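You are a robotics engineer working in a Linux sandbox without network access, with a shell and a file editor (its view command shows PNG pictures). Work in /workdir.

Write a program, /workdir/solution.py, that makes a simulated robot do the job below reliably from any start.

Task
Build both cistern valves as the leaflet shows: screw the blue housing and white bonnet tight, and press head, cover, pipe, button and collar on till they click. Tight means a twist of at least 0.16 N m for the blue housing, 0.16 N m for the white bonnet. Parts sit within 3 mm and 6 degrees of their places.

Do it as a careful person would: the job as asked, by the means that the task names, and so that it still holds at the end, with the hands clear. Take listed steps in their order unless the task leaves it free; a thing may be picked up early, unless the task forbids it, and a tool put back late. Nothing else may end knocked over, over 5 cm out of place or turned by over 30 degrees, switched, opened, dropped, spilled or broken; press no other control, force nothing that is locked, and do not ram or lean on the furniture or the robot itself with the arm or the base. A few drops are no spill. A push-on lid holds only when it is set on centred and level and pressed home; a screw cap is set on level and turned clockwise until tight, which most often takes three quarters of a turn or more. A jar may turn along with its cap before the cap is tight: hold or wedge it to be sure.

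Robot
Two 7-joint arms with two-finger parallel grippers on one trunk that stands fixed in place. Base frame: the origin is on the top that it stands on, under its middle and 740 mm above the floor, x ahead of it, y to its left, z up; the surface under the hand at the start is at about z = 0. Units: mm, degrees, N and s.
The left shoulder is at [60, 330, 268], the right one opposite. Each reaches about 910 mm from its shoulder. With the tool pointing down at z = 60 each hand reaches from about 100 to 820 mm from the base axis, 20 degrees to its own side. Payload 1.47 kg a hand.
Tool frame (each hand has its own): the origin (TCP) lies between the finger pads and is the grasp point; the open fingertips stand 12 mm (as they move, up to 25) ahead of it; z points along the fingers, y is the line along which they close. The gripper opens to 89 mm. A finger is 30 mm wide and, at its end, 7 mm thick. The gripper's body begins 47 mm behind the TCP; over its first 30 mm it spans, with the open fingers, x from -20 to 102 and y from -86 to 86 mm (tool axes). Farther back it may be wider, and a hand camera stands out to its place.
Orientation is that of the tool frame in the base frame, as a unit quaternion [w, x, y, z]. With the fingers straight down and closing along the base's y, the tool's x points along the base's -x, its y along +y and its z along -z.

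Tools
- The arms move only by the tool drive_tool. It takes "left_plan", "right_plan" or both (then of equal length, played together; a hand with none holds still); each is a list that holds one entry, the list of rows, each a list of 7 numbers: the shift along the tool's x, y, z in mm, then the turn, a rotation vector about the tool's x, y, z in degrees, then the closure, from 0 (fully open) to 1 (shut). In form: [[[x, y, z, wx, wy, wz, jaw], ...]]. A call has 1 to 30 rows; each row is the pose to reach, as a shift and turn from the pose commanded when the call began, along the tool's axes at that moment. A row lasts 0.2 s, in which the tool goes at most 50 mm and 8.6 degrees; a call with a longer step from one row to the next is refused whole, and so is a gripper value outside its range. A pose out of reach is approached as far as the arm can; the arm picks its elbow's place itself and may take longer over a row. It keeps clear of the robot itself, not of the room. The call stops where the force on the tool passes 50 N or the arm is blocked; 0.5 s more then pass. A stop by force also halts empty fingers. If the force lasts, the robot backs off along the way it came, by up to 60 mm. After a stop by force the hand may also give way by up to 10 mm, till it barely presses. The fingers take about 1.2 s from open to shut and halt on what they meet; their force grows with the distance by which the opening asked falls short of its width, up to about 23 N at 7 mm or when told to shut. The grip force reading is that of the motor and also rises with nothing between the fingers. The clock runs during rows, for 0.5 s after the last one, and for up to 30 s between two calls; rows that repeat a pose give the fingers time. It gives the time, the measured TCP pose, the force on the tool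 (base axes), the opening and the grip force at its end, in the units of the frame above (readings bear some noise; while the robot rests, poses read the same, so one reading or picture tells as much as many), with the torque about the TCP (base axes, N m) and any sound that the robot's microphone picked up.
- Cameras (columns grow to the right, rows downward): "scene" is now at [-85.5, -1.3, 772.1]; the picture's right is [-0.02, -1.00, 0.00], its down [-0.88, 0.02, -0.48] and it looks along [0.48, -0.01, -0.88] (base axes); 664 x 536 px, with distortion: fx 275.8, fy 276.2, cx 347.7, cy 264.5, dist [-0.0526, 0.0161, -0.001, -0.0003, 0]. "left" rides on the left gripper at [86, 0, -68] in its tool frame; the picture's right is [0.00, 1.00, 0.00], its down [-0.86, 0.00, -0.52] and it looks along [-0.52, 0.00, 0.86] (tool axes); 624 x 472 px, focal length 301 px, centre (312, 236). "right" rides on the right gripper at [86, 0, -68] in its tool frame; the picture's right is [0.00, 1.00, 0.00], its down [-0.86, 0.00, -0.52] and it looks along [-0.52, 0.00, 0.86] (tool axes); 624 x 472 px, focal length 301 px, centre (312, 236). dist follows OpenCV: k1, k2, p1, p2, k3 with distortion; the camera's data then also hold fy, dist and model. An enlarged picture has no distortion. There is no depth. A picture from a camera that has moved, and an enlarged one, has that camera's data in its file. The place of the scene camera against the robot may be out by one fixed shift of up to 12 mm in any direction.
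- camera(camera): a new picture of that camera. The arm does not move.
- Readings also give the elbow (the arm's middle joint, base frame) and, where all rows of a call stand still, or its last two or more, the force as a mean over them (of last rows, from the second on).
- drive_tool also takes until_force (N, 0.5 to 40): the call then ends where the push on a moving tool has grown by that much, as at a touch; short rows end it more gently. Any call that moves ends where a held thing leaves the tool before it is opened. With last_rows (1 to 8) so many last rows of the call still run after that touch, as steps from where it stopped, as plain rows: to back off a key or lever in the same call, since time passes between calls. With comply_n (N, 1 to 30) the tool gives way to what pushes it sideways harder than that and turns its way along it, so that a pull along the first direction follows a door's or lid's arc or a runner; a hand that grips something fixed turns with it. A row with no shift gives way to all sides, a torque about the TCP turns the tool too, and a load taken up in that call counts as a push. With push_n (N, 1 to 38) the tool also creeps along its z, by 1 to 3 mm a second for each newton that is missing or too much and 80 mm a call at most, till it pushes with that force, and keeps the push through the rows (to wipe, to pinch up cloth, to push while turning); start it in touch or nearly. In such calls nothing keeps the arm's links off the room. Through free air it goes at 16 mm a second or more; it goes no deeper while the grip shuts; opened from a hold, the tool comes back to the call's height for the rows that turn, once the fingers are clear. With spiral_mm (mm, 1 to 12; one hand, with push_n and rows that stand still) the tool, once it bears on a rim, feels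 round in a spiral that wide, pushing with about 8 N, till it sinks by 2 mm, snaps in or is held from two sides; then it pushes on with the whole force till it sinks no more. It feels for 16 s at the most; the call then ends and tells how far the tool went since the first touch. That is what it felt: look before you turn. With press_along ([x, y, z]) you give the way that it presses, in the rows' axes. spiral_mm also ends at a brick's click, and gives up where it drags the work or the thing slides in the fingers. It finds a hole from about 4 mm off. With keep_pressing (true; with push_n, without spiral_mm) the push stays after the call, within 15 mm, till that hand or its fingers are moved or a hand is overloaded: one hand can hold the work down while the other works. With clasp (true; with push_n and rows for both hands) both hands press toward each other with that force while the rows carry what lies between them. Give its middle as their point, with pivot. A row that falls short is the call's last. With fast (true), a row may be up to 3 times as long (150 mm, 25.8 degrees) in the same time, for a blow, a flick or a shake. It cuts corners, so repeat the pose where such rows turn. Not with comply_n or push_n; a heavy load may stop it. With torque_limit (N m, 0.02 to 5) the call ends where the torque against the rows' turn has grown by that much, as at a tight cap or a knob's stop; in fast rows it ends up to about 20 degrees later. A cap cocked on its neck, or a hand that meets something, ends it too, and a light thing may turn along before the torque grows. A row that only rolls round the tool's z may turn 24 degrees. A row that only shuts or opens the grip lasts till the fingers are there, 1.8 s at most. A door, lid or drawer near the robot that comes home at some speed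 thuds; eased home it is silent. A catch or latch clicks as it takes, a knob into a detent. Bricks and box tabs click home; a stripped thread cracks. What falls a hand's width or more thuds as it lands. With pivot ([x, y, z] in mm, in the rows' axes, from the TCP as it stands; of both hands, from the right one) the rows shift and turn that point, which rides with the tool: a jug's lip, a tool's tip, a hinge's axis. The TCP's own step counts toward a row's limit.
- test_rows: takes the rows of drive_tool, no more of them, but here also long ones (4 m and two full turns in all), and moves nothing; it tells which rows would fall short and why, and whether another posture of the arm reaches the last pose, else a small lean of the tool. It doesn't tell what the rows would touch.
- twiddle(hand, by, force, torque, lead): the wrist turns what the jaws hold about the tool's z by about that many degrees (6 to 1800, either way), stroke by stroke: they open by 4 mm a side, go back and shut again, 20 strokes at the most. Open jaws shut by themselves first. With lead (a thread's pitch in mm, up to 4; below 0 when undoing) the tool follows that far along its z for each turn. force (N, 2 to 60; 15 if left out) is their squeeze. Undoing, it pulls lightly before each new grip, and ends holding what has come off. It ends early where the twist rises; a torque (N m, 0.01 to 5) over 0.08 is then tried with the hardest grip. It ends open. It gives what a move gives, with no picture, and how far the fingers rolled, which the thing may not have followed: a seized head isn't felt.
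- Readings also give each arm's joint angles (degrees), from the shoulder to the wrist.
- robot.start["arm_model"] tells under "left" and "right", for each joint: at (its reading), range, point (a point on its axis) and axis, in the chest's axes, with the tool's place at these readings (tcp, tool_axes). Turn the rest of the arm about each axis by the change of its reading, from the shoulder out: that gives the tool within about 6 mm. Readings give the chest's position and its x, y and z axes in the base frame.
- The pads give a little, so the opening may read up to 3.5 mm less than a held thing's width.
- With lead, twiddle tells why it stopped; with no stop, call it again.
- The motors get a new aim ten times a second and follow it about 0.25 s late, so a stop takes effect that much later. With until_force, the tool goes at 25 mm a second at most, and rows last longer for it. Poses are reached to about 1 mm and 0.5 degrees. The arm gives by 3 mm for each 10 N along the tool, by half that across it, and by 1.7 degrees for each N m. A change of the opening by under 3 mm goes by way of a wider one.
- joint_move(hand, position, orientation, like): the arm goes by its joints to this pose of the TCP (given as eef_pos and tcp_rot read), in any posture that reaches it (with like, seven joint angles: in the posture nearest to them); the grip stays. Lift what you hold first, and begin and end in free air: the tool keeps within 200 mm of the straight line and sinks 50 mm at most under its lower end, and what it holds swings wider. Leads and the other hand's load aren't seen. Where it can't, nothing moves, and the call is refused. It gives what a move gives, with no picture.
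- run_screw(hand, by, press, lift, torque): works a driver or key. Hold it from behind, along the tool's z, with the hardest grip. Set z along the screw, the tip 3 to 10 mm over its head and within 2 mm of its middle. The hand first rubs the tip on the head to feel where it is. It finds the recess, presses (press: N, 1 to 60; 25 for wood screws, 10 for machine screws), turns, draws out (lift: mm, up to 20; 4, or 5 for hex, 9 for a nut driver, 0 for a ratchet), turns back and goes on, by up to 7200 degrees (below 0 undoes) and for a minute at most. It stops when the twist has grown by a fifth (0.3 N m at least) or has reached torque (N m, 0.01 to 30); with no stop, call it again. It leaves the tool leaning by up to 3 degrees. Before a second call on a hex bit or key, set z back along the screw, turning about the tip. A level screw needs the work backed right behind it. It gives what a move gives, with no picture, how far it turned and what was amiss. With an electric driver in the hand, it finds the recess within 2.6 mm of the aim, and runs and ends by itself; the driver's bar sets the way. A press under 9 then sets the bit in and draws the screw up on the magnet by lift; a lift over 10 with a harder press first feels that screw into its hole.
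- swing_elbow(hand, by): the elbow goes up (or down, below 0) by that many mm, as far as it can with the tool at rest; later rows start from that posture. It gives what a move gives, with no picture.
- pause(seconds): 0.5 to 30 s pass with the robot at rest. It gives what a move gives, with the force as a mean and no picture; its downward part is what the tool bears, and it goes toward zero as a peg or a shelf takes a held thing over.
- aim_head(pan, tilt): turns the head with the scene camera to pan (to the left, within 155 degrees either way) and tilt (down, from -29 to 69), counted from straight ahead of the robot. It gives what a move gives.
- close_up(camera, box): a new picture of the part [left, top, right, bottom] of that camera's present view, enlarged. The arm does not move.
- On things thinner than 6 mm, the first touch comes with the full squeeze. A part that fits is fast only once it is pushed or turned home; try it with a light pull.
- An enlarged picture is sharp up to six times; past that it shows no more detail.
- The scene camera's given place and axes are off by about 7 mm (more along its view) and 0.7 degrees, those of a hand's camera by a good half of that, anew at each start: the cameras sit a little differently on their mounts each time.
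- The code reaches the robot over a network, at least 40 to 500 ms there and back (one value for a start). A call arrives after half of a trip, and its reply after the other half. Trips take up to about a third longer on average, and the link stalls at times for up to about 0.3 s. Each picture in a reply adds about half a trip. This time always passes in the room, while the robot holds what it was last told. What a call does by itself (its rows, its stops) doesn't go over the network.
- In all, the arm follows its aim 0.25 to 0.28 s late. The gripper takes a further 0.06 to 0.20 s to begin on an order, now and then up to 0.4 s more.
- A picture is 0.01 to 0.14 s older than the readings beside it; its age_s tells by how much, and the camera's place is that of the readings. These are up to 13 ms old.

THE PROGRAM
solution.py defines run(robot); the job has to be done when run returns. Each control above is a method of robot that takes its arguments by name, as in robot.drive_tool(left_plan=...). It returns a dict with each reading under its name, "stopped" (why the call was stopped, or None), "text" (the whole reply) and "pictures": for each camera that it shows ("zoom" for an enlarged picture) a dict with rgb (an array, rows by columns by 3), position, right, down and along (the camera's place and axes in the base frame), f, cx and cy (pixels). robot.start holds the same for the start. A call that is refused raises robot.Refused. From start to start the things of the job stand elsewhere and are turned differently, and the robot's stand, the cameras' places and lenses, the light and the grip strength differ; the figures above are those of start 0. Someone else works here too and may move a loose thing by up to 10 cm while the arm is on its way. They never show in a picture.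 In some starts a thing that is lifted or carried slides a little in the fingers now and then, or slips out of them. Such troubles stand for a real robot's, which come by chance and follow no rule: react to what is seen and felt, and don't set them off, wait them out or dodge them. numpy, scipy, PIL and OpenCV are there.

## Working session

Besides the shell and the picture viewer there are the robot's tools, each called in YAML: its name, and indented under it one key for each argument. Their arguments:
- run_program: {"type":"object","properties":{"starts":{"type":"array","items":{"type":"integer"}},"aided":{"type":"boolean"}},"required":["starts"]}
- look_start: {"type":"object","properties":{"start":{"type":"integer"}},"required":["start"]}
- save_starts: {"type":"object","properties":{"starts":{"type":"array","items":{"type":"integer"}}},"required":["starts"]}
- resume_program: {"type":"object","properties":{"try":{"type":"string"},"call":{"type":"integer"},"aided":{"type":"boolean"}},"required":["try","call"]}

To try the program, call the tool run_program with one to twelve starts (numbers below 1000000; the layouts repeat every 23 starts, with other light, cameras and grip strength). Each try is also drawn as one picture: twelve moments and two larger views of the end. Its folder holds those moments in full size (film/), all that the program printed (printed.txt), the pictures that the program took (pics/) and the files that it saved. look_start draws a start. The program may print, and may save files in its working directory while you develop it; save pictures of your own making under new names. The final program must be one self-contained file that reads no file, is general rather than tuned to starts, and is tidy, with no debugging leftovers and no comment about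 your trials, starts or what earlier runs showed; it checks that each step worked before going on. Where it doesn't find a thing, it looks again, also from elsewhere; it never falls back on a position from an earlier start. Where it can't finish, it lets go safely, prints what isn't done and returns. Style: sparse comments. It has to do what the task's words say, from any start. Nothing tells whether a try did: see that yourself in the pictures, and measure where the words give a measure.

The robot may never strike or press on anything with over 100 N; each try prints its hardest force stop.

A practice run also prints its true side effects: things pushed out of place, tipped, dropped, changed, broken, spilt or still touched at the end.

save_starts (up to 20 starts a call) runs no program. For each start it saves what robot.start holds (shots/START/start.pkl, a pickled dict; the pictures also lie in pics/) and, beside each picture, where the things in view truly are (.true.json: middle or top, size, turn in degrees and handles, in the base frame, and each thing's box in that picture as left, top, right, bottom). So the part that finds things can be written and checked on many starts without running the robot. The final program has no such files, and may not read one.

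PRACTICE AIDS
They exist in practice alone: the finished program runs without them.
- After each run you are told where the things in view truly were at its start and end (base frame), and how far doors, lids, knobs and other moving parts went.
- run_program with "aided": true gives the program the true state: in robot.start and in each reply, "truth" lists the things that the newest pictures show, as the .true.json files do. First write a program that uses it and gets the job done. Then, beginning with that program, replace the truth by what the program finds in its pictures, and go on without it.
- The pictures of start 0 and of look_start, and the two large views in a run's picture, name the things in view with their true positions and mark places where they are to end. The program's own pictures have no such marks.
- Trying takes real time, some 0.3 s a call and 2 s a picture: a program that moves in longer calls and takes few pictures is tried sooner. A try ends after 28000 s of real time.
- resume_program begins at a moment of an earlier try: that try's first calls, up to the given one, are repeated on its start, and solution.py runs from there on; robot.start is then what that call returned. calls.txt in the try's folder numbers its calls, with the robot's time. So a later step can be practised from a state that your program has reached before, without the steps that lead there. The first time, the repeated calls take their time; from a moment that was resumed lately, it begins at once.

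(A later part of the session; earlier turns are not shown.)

```bash
cd /workdir; cat src/b_vision.py
```

```text
# Colours as log(red/green), log(blue/green) and log brightness over the table's: middle, spread.
TABLE_TINT = np.array([0.27, -0.28, 0.0])
COLOURS = {
    'table': ((0.27, -0.28, -0.1), (0.07, 0.08, 0.6)),
    'white': ((0.03, -0.05, 0.65), (0.08, 0.09, 0.35)),
    'grey': ((0.02, -0.01, 0.2), (0.07, 0.08, 0.35)),
    'neutral': ((0.0, 0.0, 0.4), (0.09, 0.1, 0.9)),
    'black': ((0.06, -0.06, -1.3), (0.1, 0.11, 0.45)),
    'teal': ((-0.7, -0.1, -0.2), (0.3, 0.11, 0.7)),
    'green': ((-0.42, -0.52, -0.25), (0.2, 0.15, 0.7)),
    'blue': ((-0.2, 0.35, -0.45), (0.25, 0.22, 0.6)),
    'purple': ((0.5, 0.65, -0.45), (0.22, 0.3, 0.6)),
    'red': ((1.1, -0.18, -0.45), (0.3, 0.14, 0.6)),
    'yellow': ((0.19, -0.95, 0.1), (0.1, 0.28, 0.6)),
    'orange': ((0.58, -0.72, 0.05), (0.15, 0.25, 0.45)),
    'brass': ((0.42, -0.85, -0.5), (0.25, 0.25, 0.8)),
    'wood': ((0.22, -0.4, 0.65), (0.08, 0.12, 0.25)),
    'steel': ((0.06, -0.06, 0.0), (0.09, 0.1, 0.8)),
    'chrome': ((0.07, -0.07, 0.1), (0.09, 0.1, 0.8)),
}


def sample(image, pixels):
    flat = np.clip(pixels, -10, 3000).reshape(len(pixels), -1, 2).astype(np.float32)
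    values = cv2.remap(image, flat[..., 0], flat[..., 1], cv2.INTER_LINEAR)
    return values.reshape(pixels.shape[:-1] + image.shape[2:])


def behind_cylinders(points, eye, cylinders, slack=0.4):
    start, axis, radius, length = cylinders[:, :3], cylinders[:, 3:6], cylinders[:, 6], cylinders[:, 7]
    q, d = points[:, None] - start, (eye - points)[:, None]
    qz, dz = (q * axis).sum(2), (d * axis).sum(2) + 1e-9
    q, d = q - qz[..., None] * axis, d - dz[..., None] * axis
    a, b = (slack - qz) / dz, (length - slack - qz) / dz
    near, far = np.maximum(np.minimum(a, b), 0), np.minimum(np.maximum(a, b), 1)
    t = np.clip(-(q * d).sum(2) / ((d * d).sum(2) + 1e-9), near, far)
    return ((far > near) & (np.linalg.norm(q + t[..., None] * d, axis=2) < radius - slack)).any(1)


def behind_boxes(points, eye, origin, R, boxes):
    q, d = ((points - origin) @ R)[:, None], ((eye - points) @ R)[:, None] + 1e-9
    a, b = (boxes[:, 0::2] - q) / d, (boxes[:, 1::2] - q) / d
    return (np.minimum(np.maximum(a, b).min(2), 1) > np.maximum(np.minimum(a, b).max(2), 0)).any(1)


class Camera:
    """How a hand camera truly sits on its mount (shift and turn in its own axes), and its colour cast."""

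    def __init__(self):
        self.mount, self.table = np.zeros(6), None


class View:
    def __init__(self, picture, camera, tool, width):
        self.camera, self.tool, self.place = camera, tool, np.array(picture['position'], float)
        u, _, vt = np.linalg.svd([picture['right'], picture['down'], picture['along']])
        self.axes = u @ vt
        self.focal, self.centre = picture['f'], np.array([picture['cx'], picture['cy']]) - 0.5
        fingers = hand_boxes(width)[:5] + [0, 0, 0.5, 2, 0, 1]
        self.fingers = np.concatenate([fingers, fingers[:, [0, 1, 3, 2, 4, 5]] * [1, 1, -1, -1, 1, 1]])
        rgb = picture['rgb'].astype(np.float32)
        self.size = np.array(rgb.shape[1::-1])
        soft = cv2.GaussianBlur(np.sqrt(rgb + 8), (0, 0), 0.9)
        self.slopes = cv2.Sobel(soft, -1, 1, 0) / 8, cv2.Sobel(soft, -1, 0, 1) / 8
        r, g, b = cv2.split(np.log(cv2.GaussianBlur(rgb, (0, 0), 0.7) + 6))
        tint = np.dstack([r - g, b - g, (r + g + b) / 3])
        brown = tint[(abs(tint[..., :2] - TABLE_TINT[:2]) < 0.14).all(2) & (tint[..., 2] > 3.6)]
        if len(brown) > 0.1 * r.size or camera.table is None:
            camera.table = np.median(brown, 0)
        self.tint = (tint - camera.table + TABLE_TINT).astype(np.float32)
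        self.aim()

    def aim(self):
        self.eye = self.place + self.camera.mount[:3] @ self.axes
        self.R = turn(self.camera.mount[3:]) @ self.axes

    def project(self, points):
        q = (points - self.eye) @ self.R.T
        return self.centre + self.focal * q[..., :2] / np.maximum(q[..., 2:], 1)

    def scale(self, point):
        """Pixels per millimetre."""
        return self.focal / max((point - self.eye) @ self.R[2], 1)

    def jacobian(self, points):
        q = (points - self.eye) @ self.R.T
        return self.focal / q[..., 2:, None] * (self.R[:2] - (q[..., :2] / q[..., 2:])[..., None] * self.R[2])

    def frames(self, points):
        pixels = self.project(points)
        return ((pixels > 3) & (pixels < self.size - 4)).all(-1)

    def shows(self, points, things):
        seen = self.frames(points) & ~behind_boxes(points, self.eye, *self.tool, self.fingers)
        seen &= ~behind_cylinders(points, self.eye, np.concatenate([NO_CYLINDERS] + [thing.cylinders() for thing in things]))
        for block in (thing for thing in things if isinstance(thing, Block)):
            box = np.outer(block.size / 2 - 1, [-1, 1]).reshape(1, 6)
            seen &= ~behind_boxes(points, self.eye, block.middle, block.R, box)
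        return seen

    def free_pixels(self, known):
        """One where the picture shows neither the fingers nor a known thing."""
        free = np.ones(self.size[::-1], np.float32)
        corners = [np.stack(np.meshgrid(*box.reshape(3, 2)), -1).reshape(-1, 3) for box in self.fingers[[0, 1, 2, 5, 6, 7]]]
        for points in [self.tool[0] + c @ self.tool[1].T for c in corners] + [thing.skin(12.0) for thing in known]:
            points = points[(points - self.eye) @ self.R[2] > 20]
            if len(points):
                cv2.fillConvexPoly(free, cv2.convexHull(self.project(points).round().astype(np.int32)), 0)
        return cv2.erode(free, np.ones((3, 3), np.uint8))

    def likeness(self, colour, pixels=None):
        middle, spread = np.float32(COLOURS[colour])
        tint = self.tint if pixels is None else sample(self.tint, pixels)
        return 1 / (1 + ((((tint - middle) / spread) ** 2).sum(-1) / 4) ** 2)

    def change_from(self, old):
        """From 0 to 1, how far each pixel differs from all near it in an older view from the same place."""
        near = np.ones((5, 5), np.uint8)
        beyond = np.maximum(self.tint - cv2.dilate(old.tint, near), cv2.erode(old.tint, near) - self.tint)
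        return np.clip((beyond / [0.12, 0.12, 0.4]).max(2) - 0.3, 0, 1)

    def edges(self, thing, others):
        """The visible outline: points, pixels, normals in the picture, and the share that is in sight."""
        points, tangents = thing.outline(self.eye)
        front = ~behind_cylinders(points, self.eye, thing.cylinders())
        points, tangents = points[front], tangents[front]
        seen = self.shows(points, others)
        points, tangents = points[seen], tangents[seen]
        along = unit(np.einsum('nij,nj->ni', self.jacobian(points), tangents))
        return points, self.project(points), along[:, ::-1] * [-1, 1], seen.mean()

    def strength(self, pixels, normals):
        """How clearly an edge with that normal runs through each pixel."""
        gx, gy = (sample(slope, pixels) for slope in self.slopes)
        nx, ny = normals[:, 0, None, None], normals[:, 1, None, None]
        return np.linalg.norm(gx * nx + gy * ny, axis=-1) - np.linalg.norm(gx * ny - gy * nx, axis=-1)

    def match(self, pixels, normals, reach):
        """Each pixel's distance to the picture's edge along its normal, and whether there is one."""
        offsets = np.linspace(-reach, reach, 2 * int(reach * 4) + 1)
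        strength = self.strength(pixels[:, None] + offsets[:, None] * normals[:, None], normals)
        best = (strength * np.exp(-0.5 * (offsets / reach) ** 2)).argmax(1)
        found = (best > 0) & (best < len(offsets) - 1) & (strength[np.arange(len(best)), best] > 0.12)
        return offsets[best], found

    def residuals(self, thing, others, reach, slide=np.zeros(2)):
        """Outline points, the gaps to the picture's edges in mm, and the gaps' gradients."""
        points, pixels, normals, _ = self.edges(thing, others)
        if len(points) < 8:
            return np.zeros((0, 3)), np.zeros(0), np.zeros((0, 3))
        scale = self.scale(thing.middle)
        gaps, found = self.match(pixels + slide, normals, max(reach * scale, 1.5))
        gradients = np.einsum('ni,nij->nj', normals, self.jacobian(points))
        return points[found], (gaps + normals @ slide)[found] / scale, gradients[found] / scale


def shift_grid(reach, step, directions):
    steps = np.arange(-int(reach / step), int(reach / step) + 1) * step
    return np.stack(np.meshgrid(*[steps] * len(directions)), -1).reshape(-1, len(directions)) @ np.array(directions)


def fit_of_shifts(thing, views, others, shifts):
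    """How well the outline fits all views at each of the shifts."""
    total, weight = np.zeros(len(shifts)), 0.3
    for view in views:
        points, pixels, normals, share = view.edges(thing, others)
        if share > 0.22:
            every = slice(None, None, 1 + len(points) // 90)
            moved = view.project(points[every, None] + shifts)
            total += share * np.tanh(view.strength(moved, normals[every]) / 0.4).mean(0)
            weight += share
    return total / weight


def best_shift(thing, views, others, shifts):
    fits = fit_of_shifts(thing, views, others, shifts)
    return shifts[fits.argmax()], fits.max()


def outline_fits(body, view, others):
    """For each visible point of the outline, how clearly the picture has an edge there; and the share in sight."""
    _, pixels, normals, share = view.edges(body, others)
    if share <= 0.22:
        return np.zeros(0), 0.0
    near = pixels[:, None] + np.array([-1, 0, 1])[:, None] * max(0.5, 0.4 * view.scale(body.foot)) * normals[:, None]
    return np.tanh(view.strength(near, normals).max(1) / 0.4), share


def evidence(body, views, others):
    """Grows with each stretch of the outline that the pictures show, and falls with each that they lack."""
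    return sum((outline_fits(body, view, others)[0] - 0.45).sum() for view in views)


def agreement(body, views, others):
    """How well the pictures bear a body out, by outline and by colour, and how much of it was in sight."""
    skin = body.skin(4.0, 1.5)
    edge = colour = sight = 0.0
    for view in views:
        fits, share = outline_fits(body, view, others)
        seen = skin[view.shows(skin, [body] + others)] if share else []
        if len(seen):
            edge += share * fits.mean()
            colour += share * view.likeness(body.shape.colour, view.project(seen)).mean()
            sight += share
    return edge / (sight + 0.05), colour / (sight + 0.05), sight


def solve(J, gaps, prior, rounds=5):
    """Robust least squares for J x = gaps, with a pull of x toward zero."""
    x = np.zeros(J.shape[1])
    for softness in np.geomspace(max(3 * np.median(abs(gaps)), 0.3), 0.3, rounds):
        weighted = J.T / (1 + ((gaps - J @ x) / softness) ** 2)
        x = np.linalg.solve(weighted @ J + np.diag(prior), weighted @ gaps)
    return x


def columns(points, gradients, middle, freedoms):
    return np.hstack([gradients, np.radians(np.cross(points - middle, gradients))]) @ freedoms.T


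def refine(thing, views, others, freedoms, reaches=(2.0, 1.2, 0.8)):
    """Fits the outline to the pictures. A freedom is a shift in mm and a turn in degrees."""
    for reach in reaches:
        points, gaps, gradients = map(np.concatenate, zip(*[view.residuals(thing, others, reach) for view in views]))
        if len(gaps) < 12:
            break
        step = solve(columns(points, gradients, thing.middle, freedoms), gaps, np.full(len(freedoms), 0.05)) @ freedoms
        thing = thing.moved(step[:3], step[3:])
    return thing


SLIDE, SHIFT, SLIDE_AND_TURN, FREE = np.eye(6)[:2], np.eye(6)[:3], np.eye(6)[[0, 1, 5]], np.eye(6)


def calibrate(cameras, views, groups, others, reach, slides=None):
    """Adjusts the cameras' mounts and the places of rigid groups of things together."""
    blocks, all_gaps = [], []
    for view in views:
        for g, group in enumerate(groups):
            for thing in group:
                if slides is not None and view not in slides:
                    continue
                points, gaps, gradients = view.residuals(thing, others, reach, slides[view] if slides else np.zeros(2))
                J = np.zeros((len(gaps), 6 * len(cameras) + 3 * len(groups)))
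                c, k = 6 * cameras.index(view.camera), 6 * len(cameras) + 3 * g
                J[:, c:c + 3] = -gradients @ view.axes.T
                J[:, c + 3:c + 6] = np.radians(np.cross(points - view.eye, gradients)) @ view.R.T
                J[:, k:k + 3] = columns(points, gradients, group[0].middle, SLIDE_AND_TURN)
                blocks.append(J)
                all_gaps.append(gaps)
    J = np.concatenate(blocks)
    x = solve(J, np.concatenate(all_gaps), np.full(J.shape[1], 0.05), rounds=8)
    for camera, step in zip(cameras, x[:6 * len(cameras)].reshape(-1, 6)):
        camera.mount = camera.mount + step
    for view in views:
        view.aim()
    steps = x[6 * len(cameras):].reshape(-1, 3) @ SLIDE_AND_TURN
    return [group[0].moved(step[:3], step[3:]) for group, step in zip(groups, steps)]


class EdgeMap:
    """A view's edges round a place, coarse and sorted by direction, for trying many poses at once."""
    CELL, BINS = 2.0, 8

    def __init__(self, view, shape, middle, shifts):
        self.view, self.zoom = view, 1 / (self.CELL * view.scale(middle))
        offsets = np.round((view.project(middle + shifts) - view.project(middle)) * self.zoom).astype(int)
        self.offsets, self.corner = (offsets - offsets.min(0)).T, offsets.min(0)
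        window = self.offsets.max(1) + 1
        self.pad = int(window.max() + 2 * shape.span / self.CELL)
        own = 1.0 if shape.shiny else 0.3 + 0.7 * np.minimum(2 * cv2.dilate(view.likeness(shape.colour), np.ones((7, 7))), 1)
        gx, gy = view.slopes
        disc = cv2.getStructuringElement(cv2.MORPH_ELLIPSE, (2 * int(0.7 / self.zoom) + 1,) * 2)
        layers = []
        for nx, ny, _ in map(heading, np.arange(self.BINS) * 180 / self.BINS):
            strength = np.linalg.norm(gx * nx + gy * ny, axis=-1) - np.linalg.norm(gx * ny - gy * nx, axis=-1)
            spread = cv2.dilate(np.float32(own * np.tanh(np.maximum(strength, 0) / 0.4)), disc)
            layer = cv2.resize(spread, None, fx=self.zoom, fy=self.zoom, interpolation=cv2.INTER_AREA)
            layer = np.maximum(layer, 0.7 * cv2.dilate(layer, np.ones((3, 3))))
            layers.append(np.pad(layer - 0.45, self.pad))
        self.windows = sliding_window_view(np.array(layers), window[::-1], (1, 2))

    def evidence(self, body):
        """For each of the shifts."""
        _, pixels, normals, _ = self.view.edges(body, [])
        bins = np.round(np.arctan2(normals[:, 1], normals[:, 0]) / np.pi * self.BINS).astype(int) % self.BINS
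        columns, rows = (pixels * self.zoom).astype(int).T + self.corner[:, None] + self.pad
        return self.windows[bins, rows, columns].sum(0)[self.offsets[1], self.offsets[0]]


def all_axes(part):
    """Directions for a part's axis, the closer together the longer it is."""
< truncated lines 295-324 >
...rid(np.arange(-140, 750, self.CELL), np.arange(-700, 700, self.CELL), indexing='ij')
        self.grid = np.dstack([x, y, 0 * x]).astype(np.float32)

    def mean(self, images, height):
        """The mean over the views of an image of each, at that height over each cell."""
        total, weight = 0, 1.0
        for image, (view, free) in zip(images, self.views):
            layers = sample(np.dstack([np.float32(image * free), free]), view.project(self.grid + height * UP))
            total, weight = total + layers[..., 0], weight + layers[..., 1]
        return total / weight

    def gather(self, colour, height):
        return self.mean([view.likeness(colour) for view, _ in self.views], height)

    def peaks(self, image, spacing, count):
        size = 2 * int(spacing / self.CELL) + 1
        tops = np.argwhere((image == cv2.dilate(image, np.ones((size, size), np.uint8))) & (image > 0.01))
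        return [(image[i, j], self.grid[i, j].astype(float)) for i, j in tops[np.argsort(-image[tuple(tops.T)])[:count]]]

    def blobs(self, shape):
        """The places where a spot of the shape's colour and size stands out most."""
        image = cv2.GaussianBlur(self.gather(shape.colour, 0.7 * shape.height), (0, 0), max(0.7 * shape.radius / self.CELL, 0.8))
        line = np.ones((1, int((3 * shape.radius + shape.height + 20) / self.CELL)), np.uint8)
        image -= np.maximum(*[cv2.morphologyEx(image, cv2.MORPH_OPEN, kernel) for kernel in (line, line.T)])
        return [spot for _, spot in self.peaks(image, max(shape.radius, 15), 12)]

    def rectangle(self, image, size, yaws, border=18.0, open_back=False):
        """The best place for a patch of that size with a different border: (centre, yaw, score)."""
        half = int((np.hypot(*size) / 2 + border) / self.CELL)
        offsets = np.dstack(np.mgrid[-half:half + 1, -half:half + 1]) * self.CELL
        best = None, 0.0, -1.0
        for yaw in yaws:
            local = offsets @ turn(UP * yaw)[:2, :2]
            out = (abs(local) - np.array(size) / 2).max(2)
            inside, around = out < 0, (out >= 0) & (out < border) & ((local[..., 0] < size[0] / 2) | (not open_back))
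            fit = cv2.filter2D(image, -1, inside / inside.sum() - around / around.sum(), borderType=cv2.BORDER_CONSTANT)
            _, score, _, (j, i) = cv2.minMaxLoc(fit)
            if score > best[2]:
                best = self.grid[i, j].astype(float), float(yaw), score
        return best


class Scene:
    """What is known of the table: the fixture, the other fixed things, and the parts."""

    def __init__(self, bases):
        self.cameras = {name: Camera() for name in SIDE}
        self.fixed = [Body(ARM_BASE, base) for base in bases] + [Body(POLE, (0, 0, 0))]
        self.plate, self.rack = None, None
        self.parts, self.first_parts, self.first_views = {}, {}, []

    def post(self, name, plate=None):
        shape, offset = POSTS[name]
        return Body(shape, (plate or self.plate).at(0, offset, PLATE_TOP))

    def fixture(self, plate=None):
        return [plate or self.plate] + [self.post(name, plate) for name in POSTS]

    def home(self, part, height=None):
        return Body(part, self.post(part.post).foot * [1, 1, 0] + UP * (part.seat if height is None else height))

    def things(self, without=None):
        return self.fixture() + self.fixed + [body for part, body in self.parts.items() if part is not without]

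    def with_parts(self, parts):
        scene = copy.copy(self)
        scene.parts = parts
        return scene

    def ceiling(self):
        """The top of all that a hand has to pass over, apart from the leaflet."""
        bodies = [self.post('fill')] + list(self.parts.values())
        return max(body.top for body in bodies)

    def floor(self, point):
        return next((block.size[2] + 0.7 for block in (self.plate, self.rack) if block and block.covers(point)), 0.0)

    def slides(self, plate, views):
        """How far each picture shows the fixture from where it is expected, and the mean fit."""
        fixture, slides, scores = self.fixture(plate), {}, []
        for view in views:
            _, pixels, normals, shares = zip(*[view.edges(thing, fixture) for thing in fixture])
            if min(shares[:3]) > 0.5:
                shifts = shift_grid(14 * view.scale(plate.middle), 1.5, np.eye(2))
                strength = view.strength(np.concatenate(pixels)[::3, None] + shifts, np.concatenate(normals)[::3])
                fit = np.tanh(strength / 0.4).mean(0)
                slides[view] = shifts[fit.argmax()]
                scores.append(fit.max())
        return slides, sum(scores) / (len(scores) + 0.2)

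    def find_fixture(self, views):
        top = TopView(views)
        centre, yaw, _ = top.rectangle(top.gather('neutral', PLATE_TOP), PLATE[:2], range(-90, 90, 5))
        plates = [Block(PLATE, centre, yaw + half) for half in (0, 180)]
        scores = [self.slides(plate, views)[1] for plate in plates]
        self.plate = plates[int(np.argmax(scores))]
        return max(scores) > 0.45

    def calibrate(self, views):
        cameras, slides = list(self.cameras.values()), self.slides(self.plate, views)[0]
        for reach in (3.0, 2.0, 1.2, 0.8):
            bodies = list(self.parts.values())
            groups = [self.fixture()] + [[body] for body in bodies]
            self.plate, *bodies = calibrate(cameras, views, groups, self.things(), reach, slides)
            self.parts, slides = {body.shape: body for body in bodies}, None

    def find_furniture(self, views):
        top = TopView(views, self.things())
        centre, yaw, score = top.rectangle(top.gather('wood', RACK[2]), RACK[:2], range(-90, 90, 5), border=10)
        if score > 0.2:
            self.rack = Block(RACK, centre, yaw)
            self.rack = refine(self.rack, views, self.things(), SLIDE_AND_TURN, (4.0, 2.0))
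            self.fixed.append(self.rack)
        white = top.gather('white', 3) * (top.grid[..., 0] < 720)
        centre, yaw, score = top.rectangle(white, (24, LEAFLET[1]), range(-45, 46, 2), open_back=True)
        if score > 0.35:
            self.fixed.append(Leaflet(centre - 12 * heading(yaw), yaw))

    def judge(self, body, views, enough=0.45):
        """A score of 1 or more means that the pictures show this body."""
        edge, colour, sight = agreement(body, views, self.things(body.shape))
        shiny = body.shape.shiny
        return min(edge / (0.55 if shiny else 0.62), colour / (0.07 if shiny else 0.25), sight / enough)

    def collides(self, body):
        skin = body.skin(6.0)
        for other in self.things(body.shape):
            if isinstance(other, Body) and other.foot[2] < PLATE_TOP - 1:
                for *start, ax, ay, az, r, length in other.cylinders():
                    along = (skin - start) @ [ax, ay, az]
                    across = np.linalg.norm(np.cross(skin - start, [ax, ay, az]), axis=1)
                    if ((along > -1) & (along < length) & (across < r - 2)).any():
                        return True
        return False

    def at_rest(self, body):
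        """The body in each of its ways of lying flat on what is under it."""
        way = np.degrees(np.arctan2(body.axis[1], body.axis[0])) + 90
        rests = [rest for rest in body.shape.rests() if abs(rest[0] - body.lean) < 25 or abs(rest[0] + body.lean - 180) < 25]
        spot = body.middle * [1, 1, 0] + self.floor(body.middle) * UP
        return [Body.about(body.shape, spot + height * UP, turn(heading(way + 180 * flip) * lean) @ UP)
                for lean, height in rests for flip in range(1 + (1 < lean < 179)) if lean < 135 or not body.shape.reversible]

    def pose_near(self, part, middle, views):
        """How the part lies near that place, or None if the views don't show it."""
        others = self.things(part)
        views = [view for view in views if view.frames(middle)]
        if len(views) < 2:
            return None
        middle = rough_poses(part, middle, views, 16 + part.span / 3, 1)[0].middle
        free = [refine(body, views, others, FREE, (4.0, 3.0, 2.0, 1.2)) for body in rough_poses(part, middle, views, 8, 10)]
        free = sorted(((evidence(body, views, others), body) for body in free), key=lambda pair: -pair[0])[:4]
        flat = [refine(rest, views, others, SLIDE_AND_TURN, (3.0, 2.0, 1.2)) for _, body in free for rest in self.at_rest(body)]
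        for _, body in sorted(free + [(1.2 * evidence(body, views, others), body) for body in flat], key=lambda pair: -pair[0]):
            if body.bottom > -2.5 and self.judge(body, views, 1.4) >= 1 and not self.collides(body):
                return Body.about(part, body.middle, -body.axis) if part.reversible and body.lean > 91 else body
        return None

    def find_standing(self, part, views):
        """Looks for the part upright on the table, or in its rack."""
        others, found = self.things(part), []
        known = [thing for thing in others if not (isinstance(thing, Block) and part is ROD)]
        shifts = shift_grid(part.radius + 9, 2.0, SHIFT[:2, :3])
        for spot in TopView(views, known).blobs(part):
            near = sorted((view for view in views if view.frames(spot)), key=lambda view: -view.scale(spot))[:6]
            guess = Body(part, spot + UP * ROD_FOOT * (part is ROD))
            shift, fit = best_shift(guess, near, others, shifts)
            if fit > 0.2:
                body = refine(guess.moved(shift), near, others, SLIDE, (3.0, 2.0, 1.2))
                if self.judge(body, near) >= 1 and not self.collides(body):
                    found.append((np.dot(agreement(body, near, others)[:2], (1, 0.2)), body))
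                    if found[-1][0] > 0.92:
                        break
        if found:
            self.parts[part] = max(found, key=lambda pair: pair[0])[1]

    def find_missing(self, views):
        plain = ('grey', 'white', 'steel', 'chrome')
        for part in sorted(PARTS, key=lambda p: (plain.index(p.colour) if p.colour in plain else -1, -p.radius)):
            if part not in self.parts:
                self.find_standing(part, views)

    def remember(self, views):
        self.first_views, self.first_parts = views, dict(self.parts)

    def novelty(self, view, part):
        """Where the picture shows something like the part that the first picture from there did not."""
        first = min(self.first_views, key=lambda old: np.linalg.norm(old.eye - view.eye) + angle(old.R[0], view.R[0]))
        if part not in self.first_parts or np.linalg.norm(first.eye - view.eye) > 8 or angle(first.R[0], view.R[0]) > 2:
            return 0.6 * view.likeness(part.colour) * view.free_pixels(self.things(part))
        moved = [body for other, body in self.parts.items() if body is not self.first_parts.get(other)]
        like = 1.0 if part.shiny else 0.25 + 0.75 * view.likeness(part.colour)
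        return like * view.change_from(first) * (1 - view.likeness('table')) * view.free_pixels(moved)

    def sightings(self, part, views):
        """The places where something like the part has turned up, the clearest first."""
        top, images, found = TopView(views), [self.novelty(view, part) for view in views], []
        for height in (5, 20, 35, 50):
            image = cv2.GaussianBlur(top.mean(images, height), (0, 0), max(0.45 * part.span / top.CELL, 1))
            found += [(score, spot + height * UP) for score, spot in top.peaks(image, part.span + 10, 6)]
        places = []
        for _, place in sorted(found, key=lambda pair: -pair[0]):
            if all(apart(place, other) > part.span + 15 for other in places):
                places.append(place)
        return places

    def denies(self, body, view):
        """Whether the picture shows bare table where the body should be."""
        edge, _, sight = agreement(body, [view], self.things(body.shape))
        if sight < 0.8 or edge > 0.3:
            return False
        skin = body.skin(4.0, 1.5)
        return view.likeness('table', view.project(skin[view.shows(skin, self.things())])).mean() > 0.6

    def confirm(self, body, view):
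        """The body as a close picture shows it, or None."""
        others = self.things(body.shape)
        shift, _ = best_shift(body, [view], others, shift_grid(12, 0.8, SHIFT[:2, :3]))
        body = refine(body.moved(shift), [view], others, SLIDE if not 4 < body.lean < 176 else SLIDE_AND_TURN, (1.5, 1.0, 0.7))
        return body if self.judge(body, [view], 0.3) >= 0.85 else None

    def track(self, body, view, tool):
        """A held body's new place if it has slid or swung in the fingers, else None.

        One picture hardly tells shifts along its line of sight, so a slide straight down is favoured."""
        across = tool[:, 1]
        ahead = unit(np.cross(across, UP))
        shifts = np.array([[x, y, z] for x in np.arange(-9, 9.1, 0.75) for y in (-0.6, 0, 0.6) for z in np.arange(-16, 8.1, 0.5)])
        doubt = 0.025 * np.maximum(abs(shifts[:, 0]) - 0.8, 0) + 0.1 * (np.hypot(shifts[:, 0], shifts[:, 2]) > 1.8)
        trials = []
        for swing in range(-20, 21, 5):
            trial = body.moved(0, across * swing)
            fits = fit_of_shifts(trial, [view], self.things(body.shape), shifts @ [ahead, across, UP])
            fits -= doubt + (0.12 + 0.004 * abs(swing)) * bool(swing)
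            x, _, z = shifts[fits.argmax()]
            trials.append((fits.max(), swing, x, z, trial))
        fit, swing, x, z, trial = max(trials, key=lambda trial: trial[0])
        if fit > 0.3 and (swing or np.hypot(x, z) > 1.8):
            return trial.moved(x * (abs(x) > 1.6) * ahead + z * UP)
        return None

    def find_on_post(self, part, views):
        home, others = self.home(part), self.things(part)
        across = shift_grid(2.0, 1.0, SHIFT[:2, :3]) * (1 if len(views) > 1 else 0.5)
        shifts, trials = (across[:, None] + np.arange(-1.5, 2)[:, None] * UP).reshape(-1, 3), []
        for rise in np.arange(0, part.entry - part.seat + 8, 4.0):
            body = home.moved(rise * UP)
            shift, fit = best_shift(body, views, others, shifts)
            trials.append((fit + 0.05 * (rise == 0), body.moved(shift)))
        body = max(trials, key=lambda trial: trial[0])[1]
        if len(views) > 1:
            body = refine(body, views, others, SLIDE if part is SPRING else FREE, (1.5, 1.0, 0.7))
        if found := self.judge(body, views, 0.3) >= 0.85:
            self.parts[part] = body
        return found

    def is_home(self, part):
        if not self.is_started(part):
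            return False
        off = self.parts[part].middle - self.home(part).middle
        return np.hypot(*off[:2]) < 2.4 and abs(off[2]) < (5 if part is SPRING else 2.4)

    def is_started(self, part):
        """Whether the part is on its post and square with it."""
        body = self.parts.get(part)
        return bool(body) and apart(body.middle, self.home(part).foot) < 4 and body.lean < 4.5 and body.foot[2] < part.entry - 3
```

```bash
cd /workdir; cat src/a_model.py; cat src/x_drop.py src/z_dbg.py src/z_rec.py
```

```text
"""Builds the fill valve and the flush valve on their fixture, in the leaflet's order."""
import copy
import heapq
import re
from dataclasses import dataclass, replace

import cv2
import numpy as np
from numpy.lib.stride_tricks import sliding_window_view
from scipy.spatial import ConvexHull
from scipy.spatial.transform import Rotation

UP = np.array([0.0, 0.0, 1.0])
SIDE = {'left': 1, 'right': -1}
STROKE, WRIST = 89.0, 247.0
NO_CYLINDERS = np.zeros((0, 8))


class Setback(Exception):
    """A step did not work out; the job looks again and retries."""


def unit(v):
    return v / (np.linalg.norm(v, axis=-1, keepdims=True) + 1e-12)


def heading(deg):
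    return np.array([np.cos(np.radians(deg)), np.sin(np.radians(deg)), 0.0])


def angle(a, b):
    return float(np.degrees(np.arccos(np.clip(a @ b, -1, 1))))


def wrap(deg):
    return (deg + 180) % 360 - 180


def apart(a, b):
    """Distance in the plane of the table."""
    return np.linalg.norm((a - b)[..., :2], axis=-1)


def turn(vector):
    return Rotation.from_rotvec(vector, degrees=True).as_matrix()


def attitude(yaw, tilt=0.0):
    """Tool axes. Yaw is the way the hand camera faces; a positive tilt raises the camera."""
    return turn(UP * yaw) @ np.diag([-1.0, 1.0, -1.0]) @ turn([0, tilt, 0])


def fingertip(width):
    """How far the fingertips stand ahead of the TCP."""
    return np.sqrt(55 ** 2 - (width / 2 - 9) ** 2) - 29.8


def hand_boxes(width):
    """The +y half of the hand as boxes (x0, x1, y0, y1, z0, z1) in the tool frame."""
    t, a = fingertip(width), width / 2
    return np.array([
        (-15, 15, a, a + 7, t - 40, t), (-9, 9, a, a + 14, t - 42, t - 9),
        (-15, 15, a, a + 21, t - 60, t - 40), (-12, 12, a, a + 34, t - 80, t - 52),
        (-9, 9, a, min(a + 52, 87), t - 100, t - 61), (-22, 31, 0, 54, -80, -46),
        (-37, 38, 0, 54, -160, -80), (-58, -30, 0, 16, -121, -79), (73, 111, 0, 14, -101, -64),
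        (35, 90, 0, 6, -128, -86), (-48, 48, 0, 48, -330, -150)], float)


@dataclass(frozen=True, eq=False)
class Shape:
    """A turned piece: (radius, top) of each step from the foot up, and the bore seen from above."""
    name: str
    colour: str
    steps: tuple
    bore: float = 0.0

    @property
    def height(self):
        return self.steps[-1][1]

    @property
    def radius(self):
        return max(r for r, _ in self.steps)

    @property
    def sections(self):
        return [(r, low, top) for (r, top), (_, low) in zip(self.steps, ((0, 0),) + self.steps)]

    @property
    def span(self):
        """From the middle to the farthest rim."""
        return float(np.hypot(self.radius, self.height / 2))

    @property
    def shiny(self):
        return self.colour in ('chrome', 'steel')

    def rests(self):
        """The ways it can lie on a flat top, as (lean, height of its middle), upright first."""
        profile = np.array([(s * r, z - self.height / 2) for r, *ends in self.sections for z in ends for s in (-1, 1)])
        hull, rests = ConvexHull(profile), []
        for ends, (nr, nz, offset) in zip(hull.simplices, hull.equations):
            a, b = profile[ends] @ [nz, -nr]
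            if nr > -1e-6 and min(a, b) < 2 and max(a, b) > -2:
                rests.append((float(np.degrees(np.arccos(-nz))), -offset))
        return sorted(rests)


@dataclass(frozen=True, eq=False)
class Part(Shape):
    """Heights: entry is the top of what the part goes over, seat is where its foot ends up,
    and grips are the fingertips' heights over its foot, the best first."""
    post: str = ''
    entry: float = 0.0
    seat: float = 0.0
    joint: str = 'loose'
    width: float = 0.0
    grips: tuple = ()
    socket: float = 0.0
    reversible: bool = False


PARTS = (
    Part('seal', 'black', ((21.3, 8.7),), 6.0, 'flush', 95, 46, 'loose', 43, (1.5,), 6.0, True),
    Part('teal float', 'teal', ((26.9, 44.4),), 13.8, 'fill', 145, 60, 'loose', 54, (22, 33), 13.8, True),
    Part('strainer', 'brass', ((5.9, 33),), 0, 'fill', 145, 125, 'loose', 12, (22, 25), 0, True),
    Part('piston', 'white', ((21, 6), (12, 86.3)), 5.4, 'flush', 95, 55, 'loose', 24, (55, 68), 5.4),
    Part('diaphragm', 'red', ((12.6, 8.5),), 6.5, 'fill', 159, 145, 'loose', 25, (1.5,), 6.5, True),
    Part('yellow float', 'yellow', ((21.5, 29.3),), 12.7, 'flush', 142, 61, 'loose', 43, (14, 20), 12.7, True),
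    Part('bonnet', 'white', ((21.1, 35.4), (12, 44.8)), 0, 'fill', 159, 133, 'screw', 42, (10, 22), 13.5),
    Part('housing', 'blue', ((28.5, 19.5), (27.8, 117.3)), 24.5, 'flush', 142, 30, 'screw', 56, (87, 97), 23.5),
    Part('cover', 'green', ((18.9, 16.8),), 0, 'fill', 179, 169, 'click', 38, (3, 8), 12.5),
    Part('head', 'grey', ((24.1, 8.8), (28.4, 19.6), (16, 29.4)), 4.6, 'flush', 148, 140, 'click', 57, (10,), 4.6),
    Part('pipe', 'purple', ((13.5, 11.7), (9, 59.6)), 5.8, 'nipple', 46, 30, 'click', 18, (35, 45), 5.8),
    Part('rod', 'orange', ((3.9, 105.5),), 0, 'flush', 170, 96, 'loose', 8, (84,), 0, True),
    Part('spring', 'steel', ((7.7, 21.1),), 0, 'flush', 202, 170, 'loose', 16, (5, 10), 0, True),
    Part('button', 'chrome', ((14.7, 16.8),), 0, 'flush', 202, 193, 'click', 30, (2.5, 7), 4.5),
    Part('collar', 'chrome', ((21, 33.3), (25.9, 41.2)), 16.5, 'flush', 210, 160, 'click', 52, (24, 33), 16.5),
)
PART = {part.name: part for part in PARTS}
ROD, SPRING = PART['rod'], PART['spring']

# Each post with its offset along the plate.
POSTS = {
    'flush': (Shape('flush post', 'white', ((23, 16.3), (4.9, 64.5))), 60.0),
    'fill': (Shape('fill post', 'white', ((17.9, 28.5), (13, 114.4)), 6.45), -45.0),
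    'nipple': (Shape('nipple', 'white', ((5.45, 14.7),)), -100.0),
}
PLATE, RACK, LEAFLET = (99.2, 249.0, 29.3), (36.0, 111.0, 22.0), (193.0, 420.0, 265.0)
PLATE_TOP, ROD_FOOT = 30.0, 6.0
ARM_BASE = Shape('arm base', 'white', ((64, 14), (47, 260)))
POLE = Shape('pole', 'black', ((52, 45), (36, 480)))


def ring(radius, z, count):
    a = np.arange(count) * 2 * np.pi / count
    return np.stack([radius * np.cos(a), radius * np.sin(a), np.full(count, float(z))], 1)


class Body:
    """A shape somewhere in the room."""

    def __init__(self, shape, foot, axis=UP):
        self.shape, self.foot, self.axis = shape, np.array(foot, float), unit(np.array(axis, float))
        side = unit(np.cross(self.axis, [0, 1, 0] if abs(self.axis[1]) < 0.9 else [1, 0, 0]))
        self.frame = np.stack([side, np.cross(self.axis, side), self.axis])

    @property
    def middle(self):
        return self.foot + self.axis * self.shape.height / 2

    @property
    def lean(self):
        return angle(self.axis, UP)

    @property
    def bottom(self):
        slope = np.sin(np.radians(self.lean))
        return self.foot[2] + min(z * self.axis[2] - r * slope for r, *ends in self.shape.sections for z in ends)

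    @property
    def top(self):
        slope = np.sin(np.radians(self.lean))
        return self.foot[2] + max(z * self.axis[2] + r * slope for r, *ends in self.shape.sections for z in ends)

    @classmethod
    def about(cls, shape, middle, axis):
        return cls(shape, middle - axis * shape.height / 2, axis)

    def moved(self, shift, spin=(0, 0, 0)):
        return Body.about(self.shape, self.middle + shift, turn(spin) @ self.axis)

    def cylinders(self):
        return np.array([[*self.foot + low * self.axis, *self.axis, r, top - low] for r, low, top in self.shape.sections])

    def skin(self, spacing=5.0, margin=0.0):
        """Points on the surface; the margin keeps them off its edges."""
        rings, sections = [], self.shape.sections
        radii = [self.shape.socket if isinstance(self.shape, Part) else 0] + [s[0] for s in sections] + [self.shape.bore]
        spread = lambda a, b: np.linspace(a + margin, b - margin, int((b - a) / spacing) + 2) if b - a > 2 * margin else [(a + b) / 2]
        for r, low, top in sections:
            rings += [(r, z) for z in spread(low, top)]
        for z, a, b in zip([0] + [s[2] for s in sections], radii, radii[1:]):
            rings += [(r, z) for r in spread(min(a, b), max(a, b))]
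        return self.foot + np.concatenate([ring(r, z, max(6, int(6.3 * r / spacing))) for r, z in rings]) @ self.frame

    def outline(self, eye):
        """Points and tangents of the edges that show from the eye."""
        shape, sections = self.shape, self.shape.sections
        o = self.frame @ (eye - self.foot)
        radii = [0] + [s[0] for s in sections] + [0]
        rims = [(r, low) for (r, low, _), under in zip(sections, radii) if r > under]
        rims += [(r, top) for (r, _, top), above in zip(sections, radii[2:]) if r > above]
        rims += [(r, z) for r, z in ((shape.bore, shape.height), (getattr(shape, 'socket', 0), 0)) if r]
        points = [ring(r, z, int(np.clip(2.5 * r, 16, 48))) for r, z in rims]
        tangents = [unit(np.cross(UP, p)) for p in points]
        for r, low, top in sections:
            if np.hypot(o[0], o[1]) > r:
                count = max(2, int((top - low) / 3))
                z = low + (top - low) * (np.arange(count) + 0.5) / count
                for side in (-1, 1):
                    a = np.degrees(np.arctan2(o[1], o[0]) + side * np.arccos(r / np.hypot(o[0], o[1])))
                    points.append(r * heading(a) + z[:, None] * UP)
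                    tangents.append(np.tile(UP, (count, 1)))
        return self.foot + np.concatenate(points) @ self.frame, np.concatenate(tangents) @ self.frame


class Block:
    """A box that stands on the table."""

    def __init__(self, size, centre, yaw):
        self.size, self.yaw = np.array(size), yaw
        self.middle = np.array([centre[0], centre[1], size[2] / 2])
        self.R = turn(UP * yaw)

    def at(self, x, y, z):
        return self.middle * [1, 1, 0] + np.stack(np.broadcast_arrays(x, y, z), -1) @ self.R.T

    def covers(self, point):
        return bool((abs((point - self.middle) @ self.R) < self.size / 2)[:2].all())

    def escape(self, points, margin):
        """The shortest level shift that takes the points that far from the block's sides."""
        q = (points - self.middle) @ self.R
        out = (abs(q) - self.size / 2)[:, :2]
        nearest = out.max(1).argmin()
        side = out[nearest].argmax()
        return self.R[:, side] * np.sign(q[nearest, side]) * max(margin - out[nearest, side], 0)

    def moved(self, shift, spin=(0, 0, 0)):
        return Block(self.size, self.middle + shift, self.yaw + spin[2])

    def cylinders(self):
        return NO_CYLINDERS

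    def grid(self, spacing):
        return np.meshgrid(*[np.linspace(-s / 2, s / 2, int(s / spacing) + 2) for s in self.size[:2]])

    def skin(self, spacing=5.0):
        x, y = self.grid(spacing)
        rim = (abs(x) == x.max()) | (abs(y) == y.max())
        walls = [self.at(x[rim], y[rim], z) for z in np.arange(2, self.size[2], spacing * 1.5)]
        return np.concatenate([self.at(x.ravel(), y.ravel(), self.size[2] + 0.7)] + walls)

    def outline(self, eye):
        a, b, top = self.size / [2, 2, 1]
        u, v = np.linspace(-0.92, 0.92, 16), np.linspace(-0.96, 0.96, 32)
        sides = [self.at(a * u, s * b, top) for s in (-1, 1)] + [self.at(s * a, b * v, top) for s in (-1, 1)]
        return np.concatenate(sides), np.repeat(self.R.T[:2], [32, 64], 0)


class Leaflet:
    """The card that leans back from its front edge."""

    def __init__(self, edge, yaw):
        self.R = turn(UP * yaw)
        self.edge = edge

    def cylinders(self):
        return NO_CYLINDERS

    def skin(self, spacing=10.0):
        depth, width, height = LEAFLET
        u, y = (a.ravel() for a in np.meshgrid(np.linspace(0, 1, int(height / spacing)), np.linspace(-0.51, 0.51, int(width / spacing))))
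        faces = [np.stack([x, y * width, u * height], 1) for x in (0.88 * depth * u - 4, depth + 0 * u)]
        return self.edge + np.concatenate(faces) @ self.R.T


_carry, _travel, _search = Job.carry, Arm.travel, Job.search
_D = dict(rng=None, armed=False, done=set(), lost=0, rate=0.4)
def _carry2(job, goal, climb):
    if _D['rng'] is None: _D['rng'] = np.random.default_rng(int(abs(job.scene.plate.middle[1]) * 1000) + int(abs(job.link.robot.start['left_eef_pos'][0]) * 10))
    part = job.hold.part
    _D['armed'] = part not in _D['done'] and _D['rng'].random() < _D['rate']; _D['done'].add(part)
    return _carry(job, goal, climb)
def _travel2(arm, stances, width=None):
    job = _S['job']
    if not (_D['armed'] and job.hold and job.hold.arm is arm): return _travel(arm, stances, width)
    _D['armed'] = False; poses = arm.route(stances); k = int(_D['rng'].integers(0, len(poses))); hold = job.hold
    first = max(k - 8, 0)
    if first: arm.follow(poses[:first])
    rows = arm.rows(poses[first:k + 2]); jaw = arm.closure(min(hold.part.width + 12, 89))
    for row in rows[max(k - first - 1, 0):]: row[6] = jaw
    arm.drive(rows + [rows[-1]] * 2); arm.jaw = jaw
    _log('DROPPED', hold.part.name, f'{k}/{len(poses)} at', _fmt(hold.body(poses[k])))
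    raise Setback('dropped')
def _search2(job, part):
    try: _search(job, part)
    except Setback:
        _D['lost'] += 1
        if _D['lost'] > 1: raise SystemError('lost for good')
        raise
Job.carry, Arm.travel, Job.search = _carry2, _travel2, _search2
_S['cap'] = 2700


def _fmt(x):
    if isinstance(x, Body): return f'<{x.shape.name} {x.foot.round(1).tolist()} lean {x.lean:.1f}>'
    if isinstance(x, Hold): return f'<hold {x.arm.name} {x.foot.round(1).tolist()} {x.lean:.1f}>'
    if isinstance(x, Move): return f'<move {_fmt(x.hold)} {_fmt(x.stance)} open {x.opening} c{len(x.climb or [])}>'
    if isinstance(x, (Part, Arm)): return x.name
    if isinstance(x, np.ndarray): return str(x.round(1).tolist()) if x.size < 7 else 'arr'
    if isinstance(x, (float, np.floating)): return f'{x:.2f}'
    if isinstance(x, (tuple, list)): return '(' + ' '.join(_fmt(y) for y in x) + ')' if len(x) < 5 else f'[{len(x)}]'
    if isinstance(x, (View, Planner)): return '.'
    return str(x)
_TN = {'seal':'black flush seal','piston':'white piston','yellow':'yellow float','teal':'teal float','diaphragm':'red diaphragm','strainer':'brass strainer','housing':'blue housing','head':'grey valve head','button':'chrome push button','collar':'button collar','bonnet':'white bonnet','cover':'green cover','pipe':'purple refill pipe','spring':'button spring','rod':'orange push rod'}
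_S = dict(depth=0, rec=None, job=None, out=None)
def _log(*a):
    if _S['out']: print(f"{_S['rec'].n:4d} {_S['job'].link.state['time_s']:6.1f}" + ' ' * _S['depth'], *a, file=_S['out'], flush=True)
def _truth(part):
    t = _S['rec'].truth.get(_TN[part.name.split()[0]])
    return '' if not t else f" TRUE {t['centre'][:2]} z{t['foot_top_z']} tilt {t['tilt']}"
def _wrap(cls, name, before=False):
    f = getattr(cls, name)
    def g(self, *a, **k):
        if before: _log('>', name, *map(_fmt, a))
        _S['depth'] += 1; t = _time.time()
        try: r = f(self, *a, **k)
        except Setback as e:
            _S['depth'] -= 1; _log('!', name, e); raise
        _S['depth'] -= 1; extra = ''; job = _S['job']
        if name in ('confirm', 'track'):
            extra = ' ag' + _fmt(agreement(r or a[0], [a[1]], self.things(a[0].shape) if name == 'confirm' else [])) + _truth(a[0].shape); a = a[:1]
        if name in ('pose_near', 'sightings'): extra = _truth(a[0]) + (_fmt(r[:4]) if name == 'sightings' else '')
        if name == 'examine': extra = _fmt(job.scene.parts.get(a[0])) + _truth(a[0])
        if name == 'lowered': extra = str([round(a[1].body(pose_of(s)).bottom) for s in r]); a = ()
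        if name in ('find_standing', 'find_on_post'):
            b = self.parts.get(a[0]); extra = (_fmt(b) + ' ag' + _fmt(agreement(b, a[1], self.things(a[0]))) if b else '') + _truth(a[0])
        if name in ('press', 'lower', 'pick', 'tighten', 'click') and job.hold:
            arm = job.hold.arm; extra = f"{_fmt(job.hold.body())} F{arm.read('contact_force')} w{arm.width} g{arm.read('grip_force')}"
        if name == 'calibrate': extra = ' '.join(str(c.mount.round(2).tolist()) for c in self.cameras.values()) + _fmt(self.plate.middle) + _fmt(self.plate.yaw)
        if name in ('picking', 'placing'): extra = f'refusals {len(self.refusals)}'
        if not before or extra or r is not None: _log('<' if before else '=', name, *([] if before else map(_fmt, a)), *([k] if k and name == 'press' else []), '->', _fmt(r), extra, f'({_time.time() - t:.0f}s)' if _time.time() - t > 3 else '')
        return r
    setattr(cls, name, g)
for _n in 'step search examine drag pick set_down fit tighten recover circle survey'.split(): _wrap(Job, _n, True)
for _n in 'press lower click'.split(): _wrap(Job, _n)
for _n in 'find_standing sightings find_on_post confirm track calibrate find_fixture'.split(): _wrap(Scene, _n)
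for _n in 'picking placing dragging lowered'.split(): _wrap(Planner, _n)
_wrap(Arm, 'straighten')
_call = Link.call
def _call2(self, control, **k):
    if _S['out'] and _time.time() - _S['rec'].t0 > _S.get('cap', 3000): raise SystemError('dev time cap')
    r = _call(self, control, **k)
    if _S['out']:
        lines = [l for l in r['text'].split('\n') if not l.startswith(('left_', 'right_', 'chest', 'head', 'time_s', 'taken', 'stops so far')) and 'every row is in' not in l and 'joints allow' not in l]
        if lines and control not in ('camera', 'close_up'): _log('#', control, ' | '.join(lines)[:260])
    return r
Link.call = _call2
_print = print
def print(*a, **k):
    if k: _print(*a, **k)
    else: _log('PRINT', *a)
def run(robot):
    rec = Recorder(robot); job = Job(rec); _S.update(rec=rec, job=job, out=open('log.txt', 'w'))
    try: job.run()
    except Exception:
        import traceback; _log(traceback.format_exc()); _print('CRASH')
    _log('END', [p.name for p in job.undone()], f'real {_time.time() - rec.t0:.0f}'); _print(len(job.undone()), 'undone')


import pickle as _pickle, time as _time
class Recorder:
    def __init__(s, robot):
        s._r = robot; s.start = robot.start; s.Refused = robot.Refused; s.tag = ''; s.truth = {}; s.t0 = _time.time()
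        s._f = open('rec.pkl', 'wb'); s._put('start', {}, robot.start); s.n = 0
    def _put(s, name, k, r):
        for t in r.get('truth') or []: s.truth[t['name']] = dict(t, when=r.get('time_s'))
        r = dict(r)
        if r.get('pictures'):
            r['pictures'] = {c: dict(p, rgb=cv2.imencode('.png', p['rgb'])[1].tobytes()) for c, p in r['pictures'].items()}
        _pickle.dump((name, k, r, s.tag), s._f); s._f.flush()
    def __getattr__(s, name):
        def f(**k):
            s.n += 1
            try: r = getattr(s._r, name)(**k)
            except s.Refused as e:
                s._put(name, k, {'refused': str(e)}); print('   [refused]', name, e); raise
            s._put(name, k, r); return r
        return f
```

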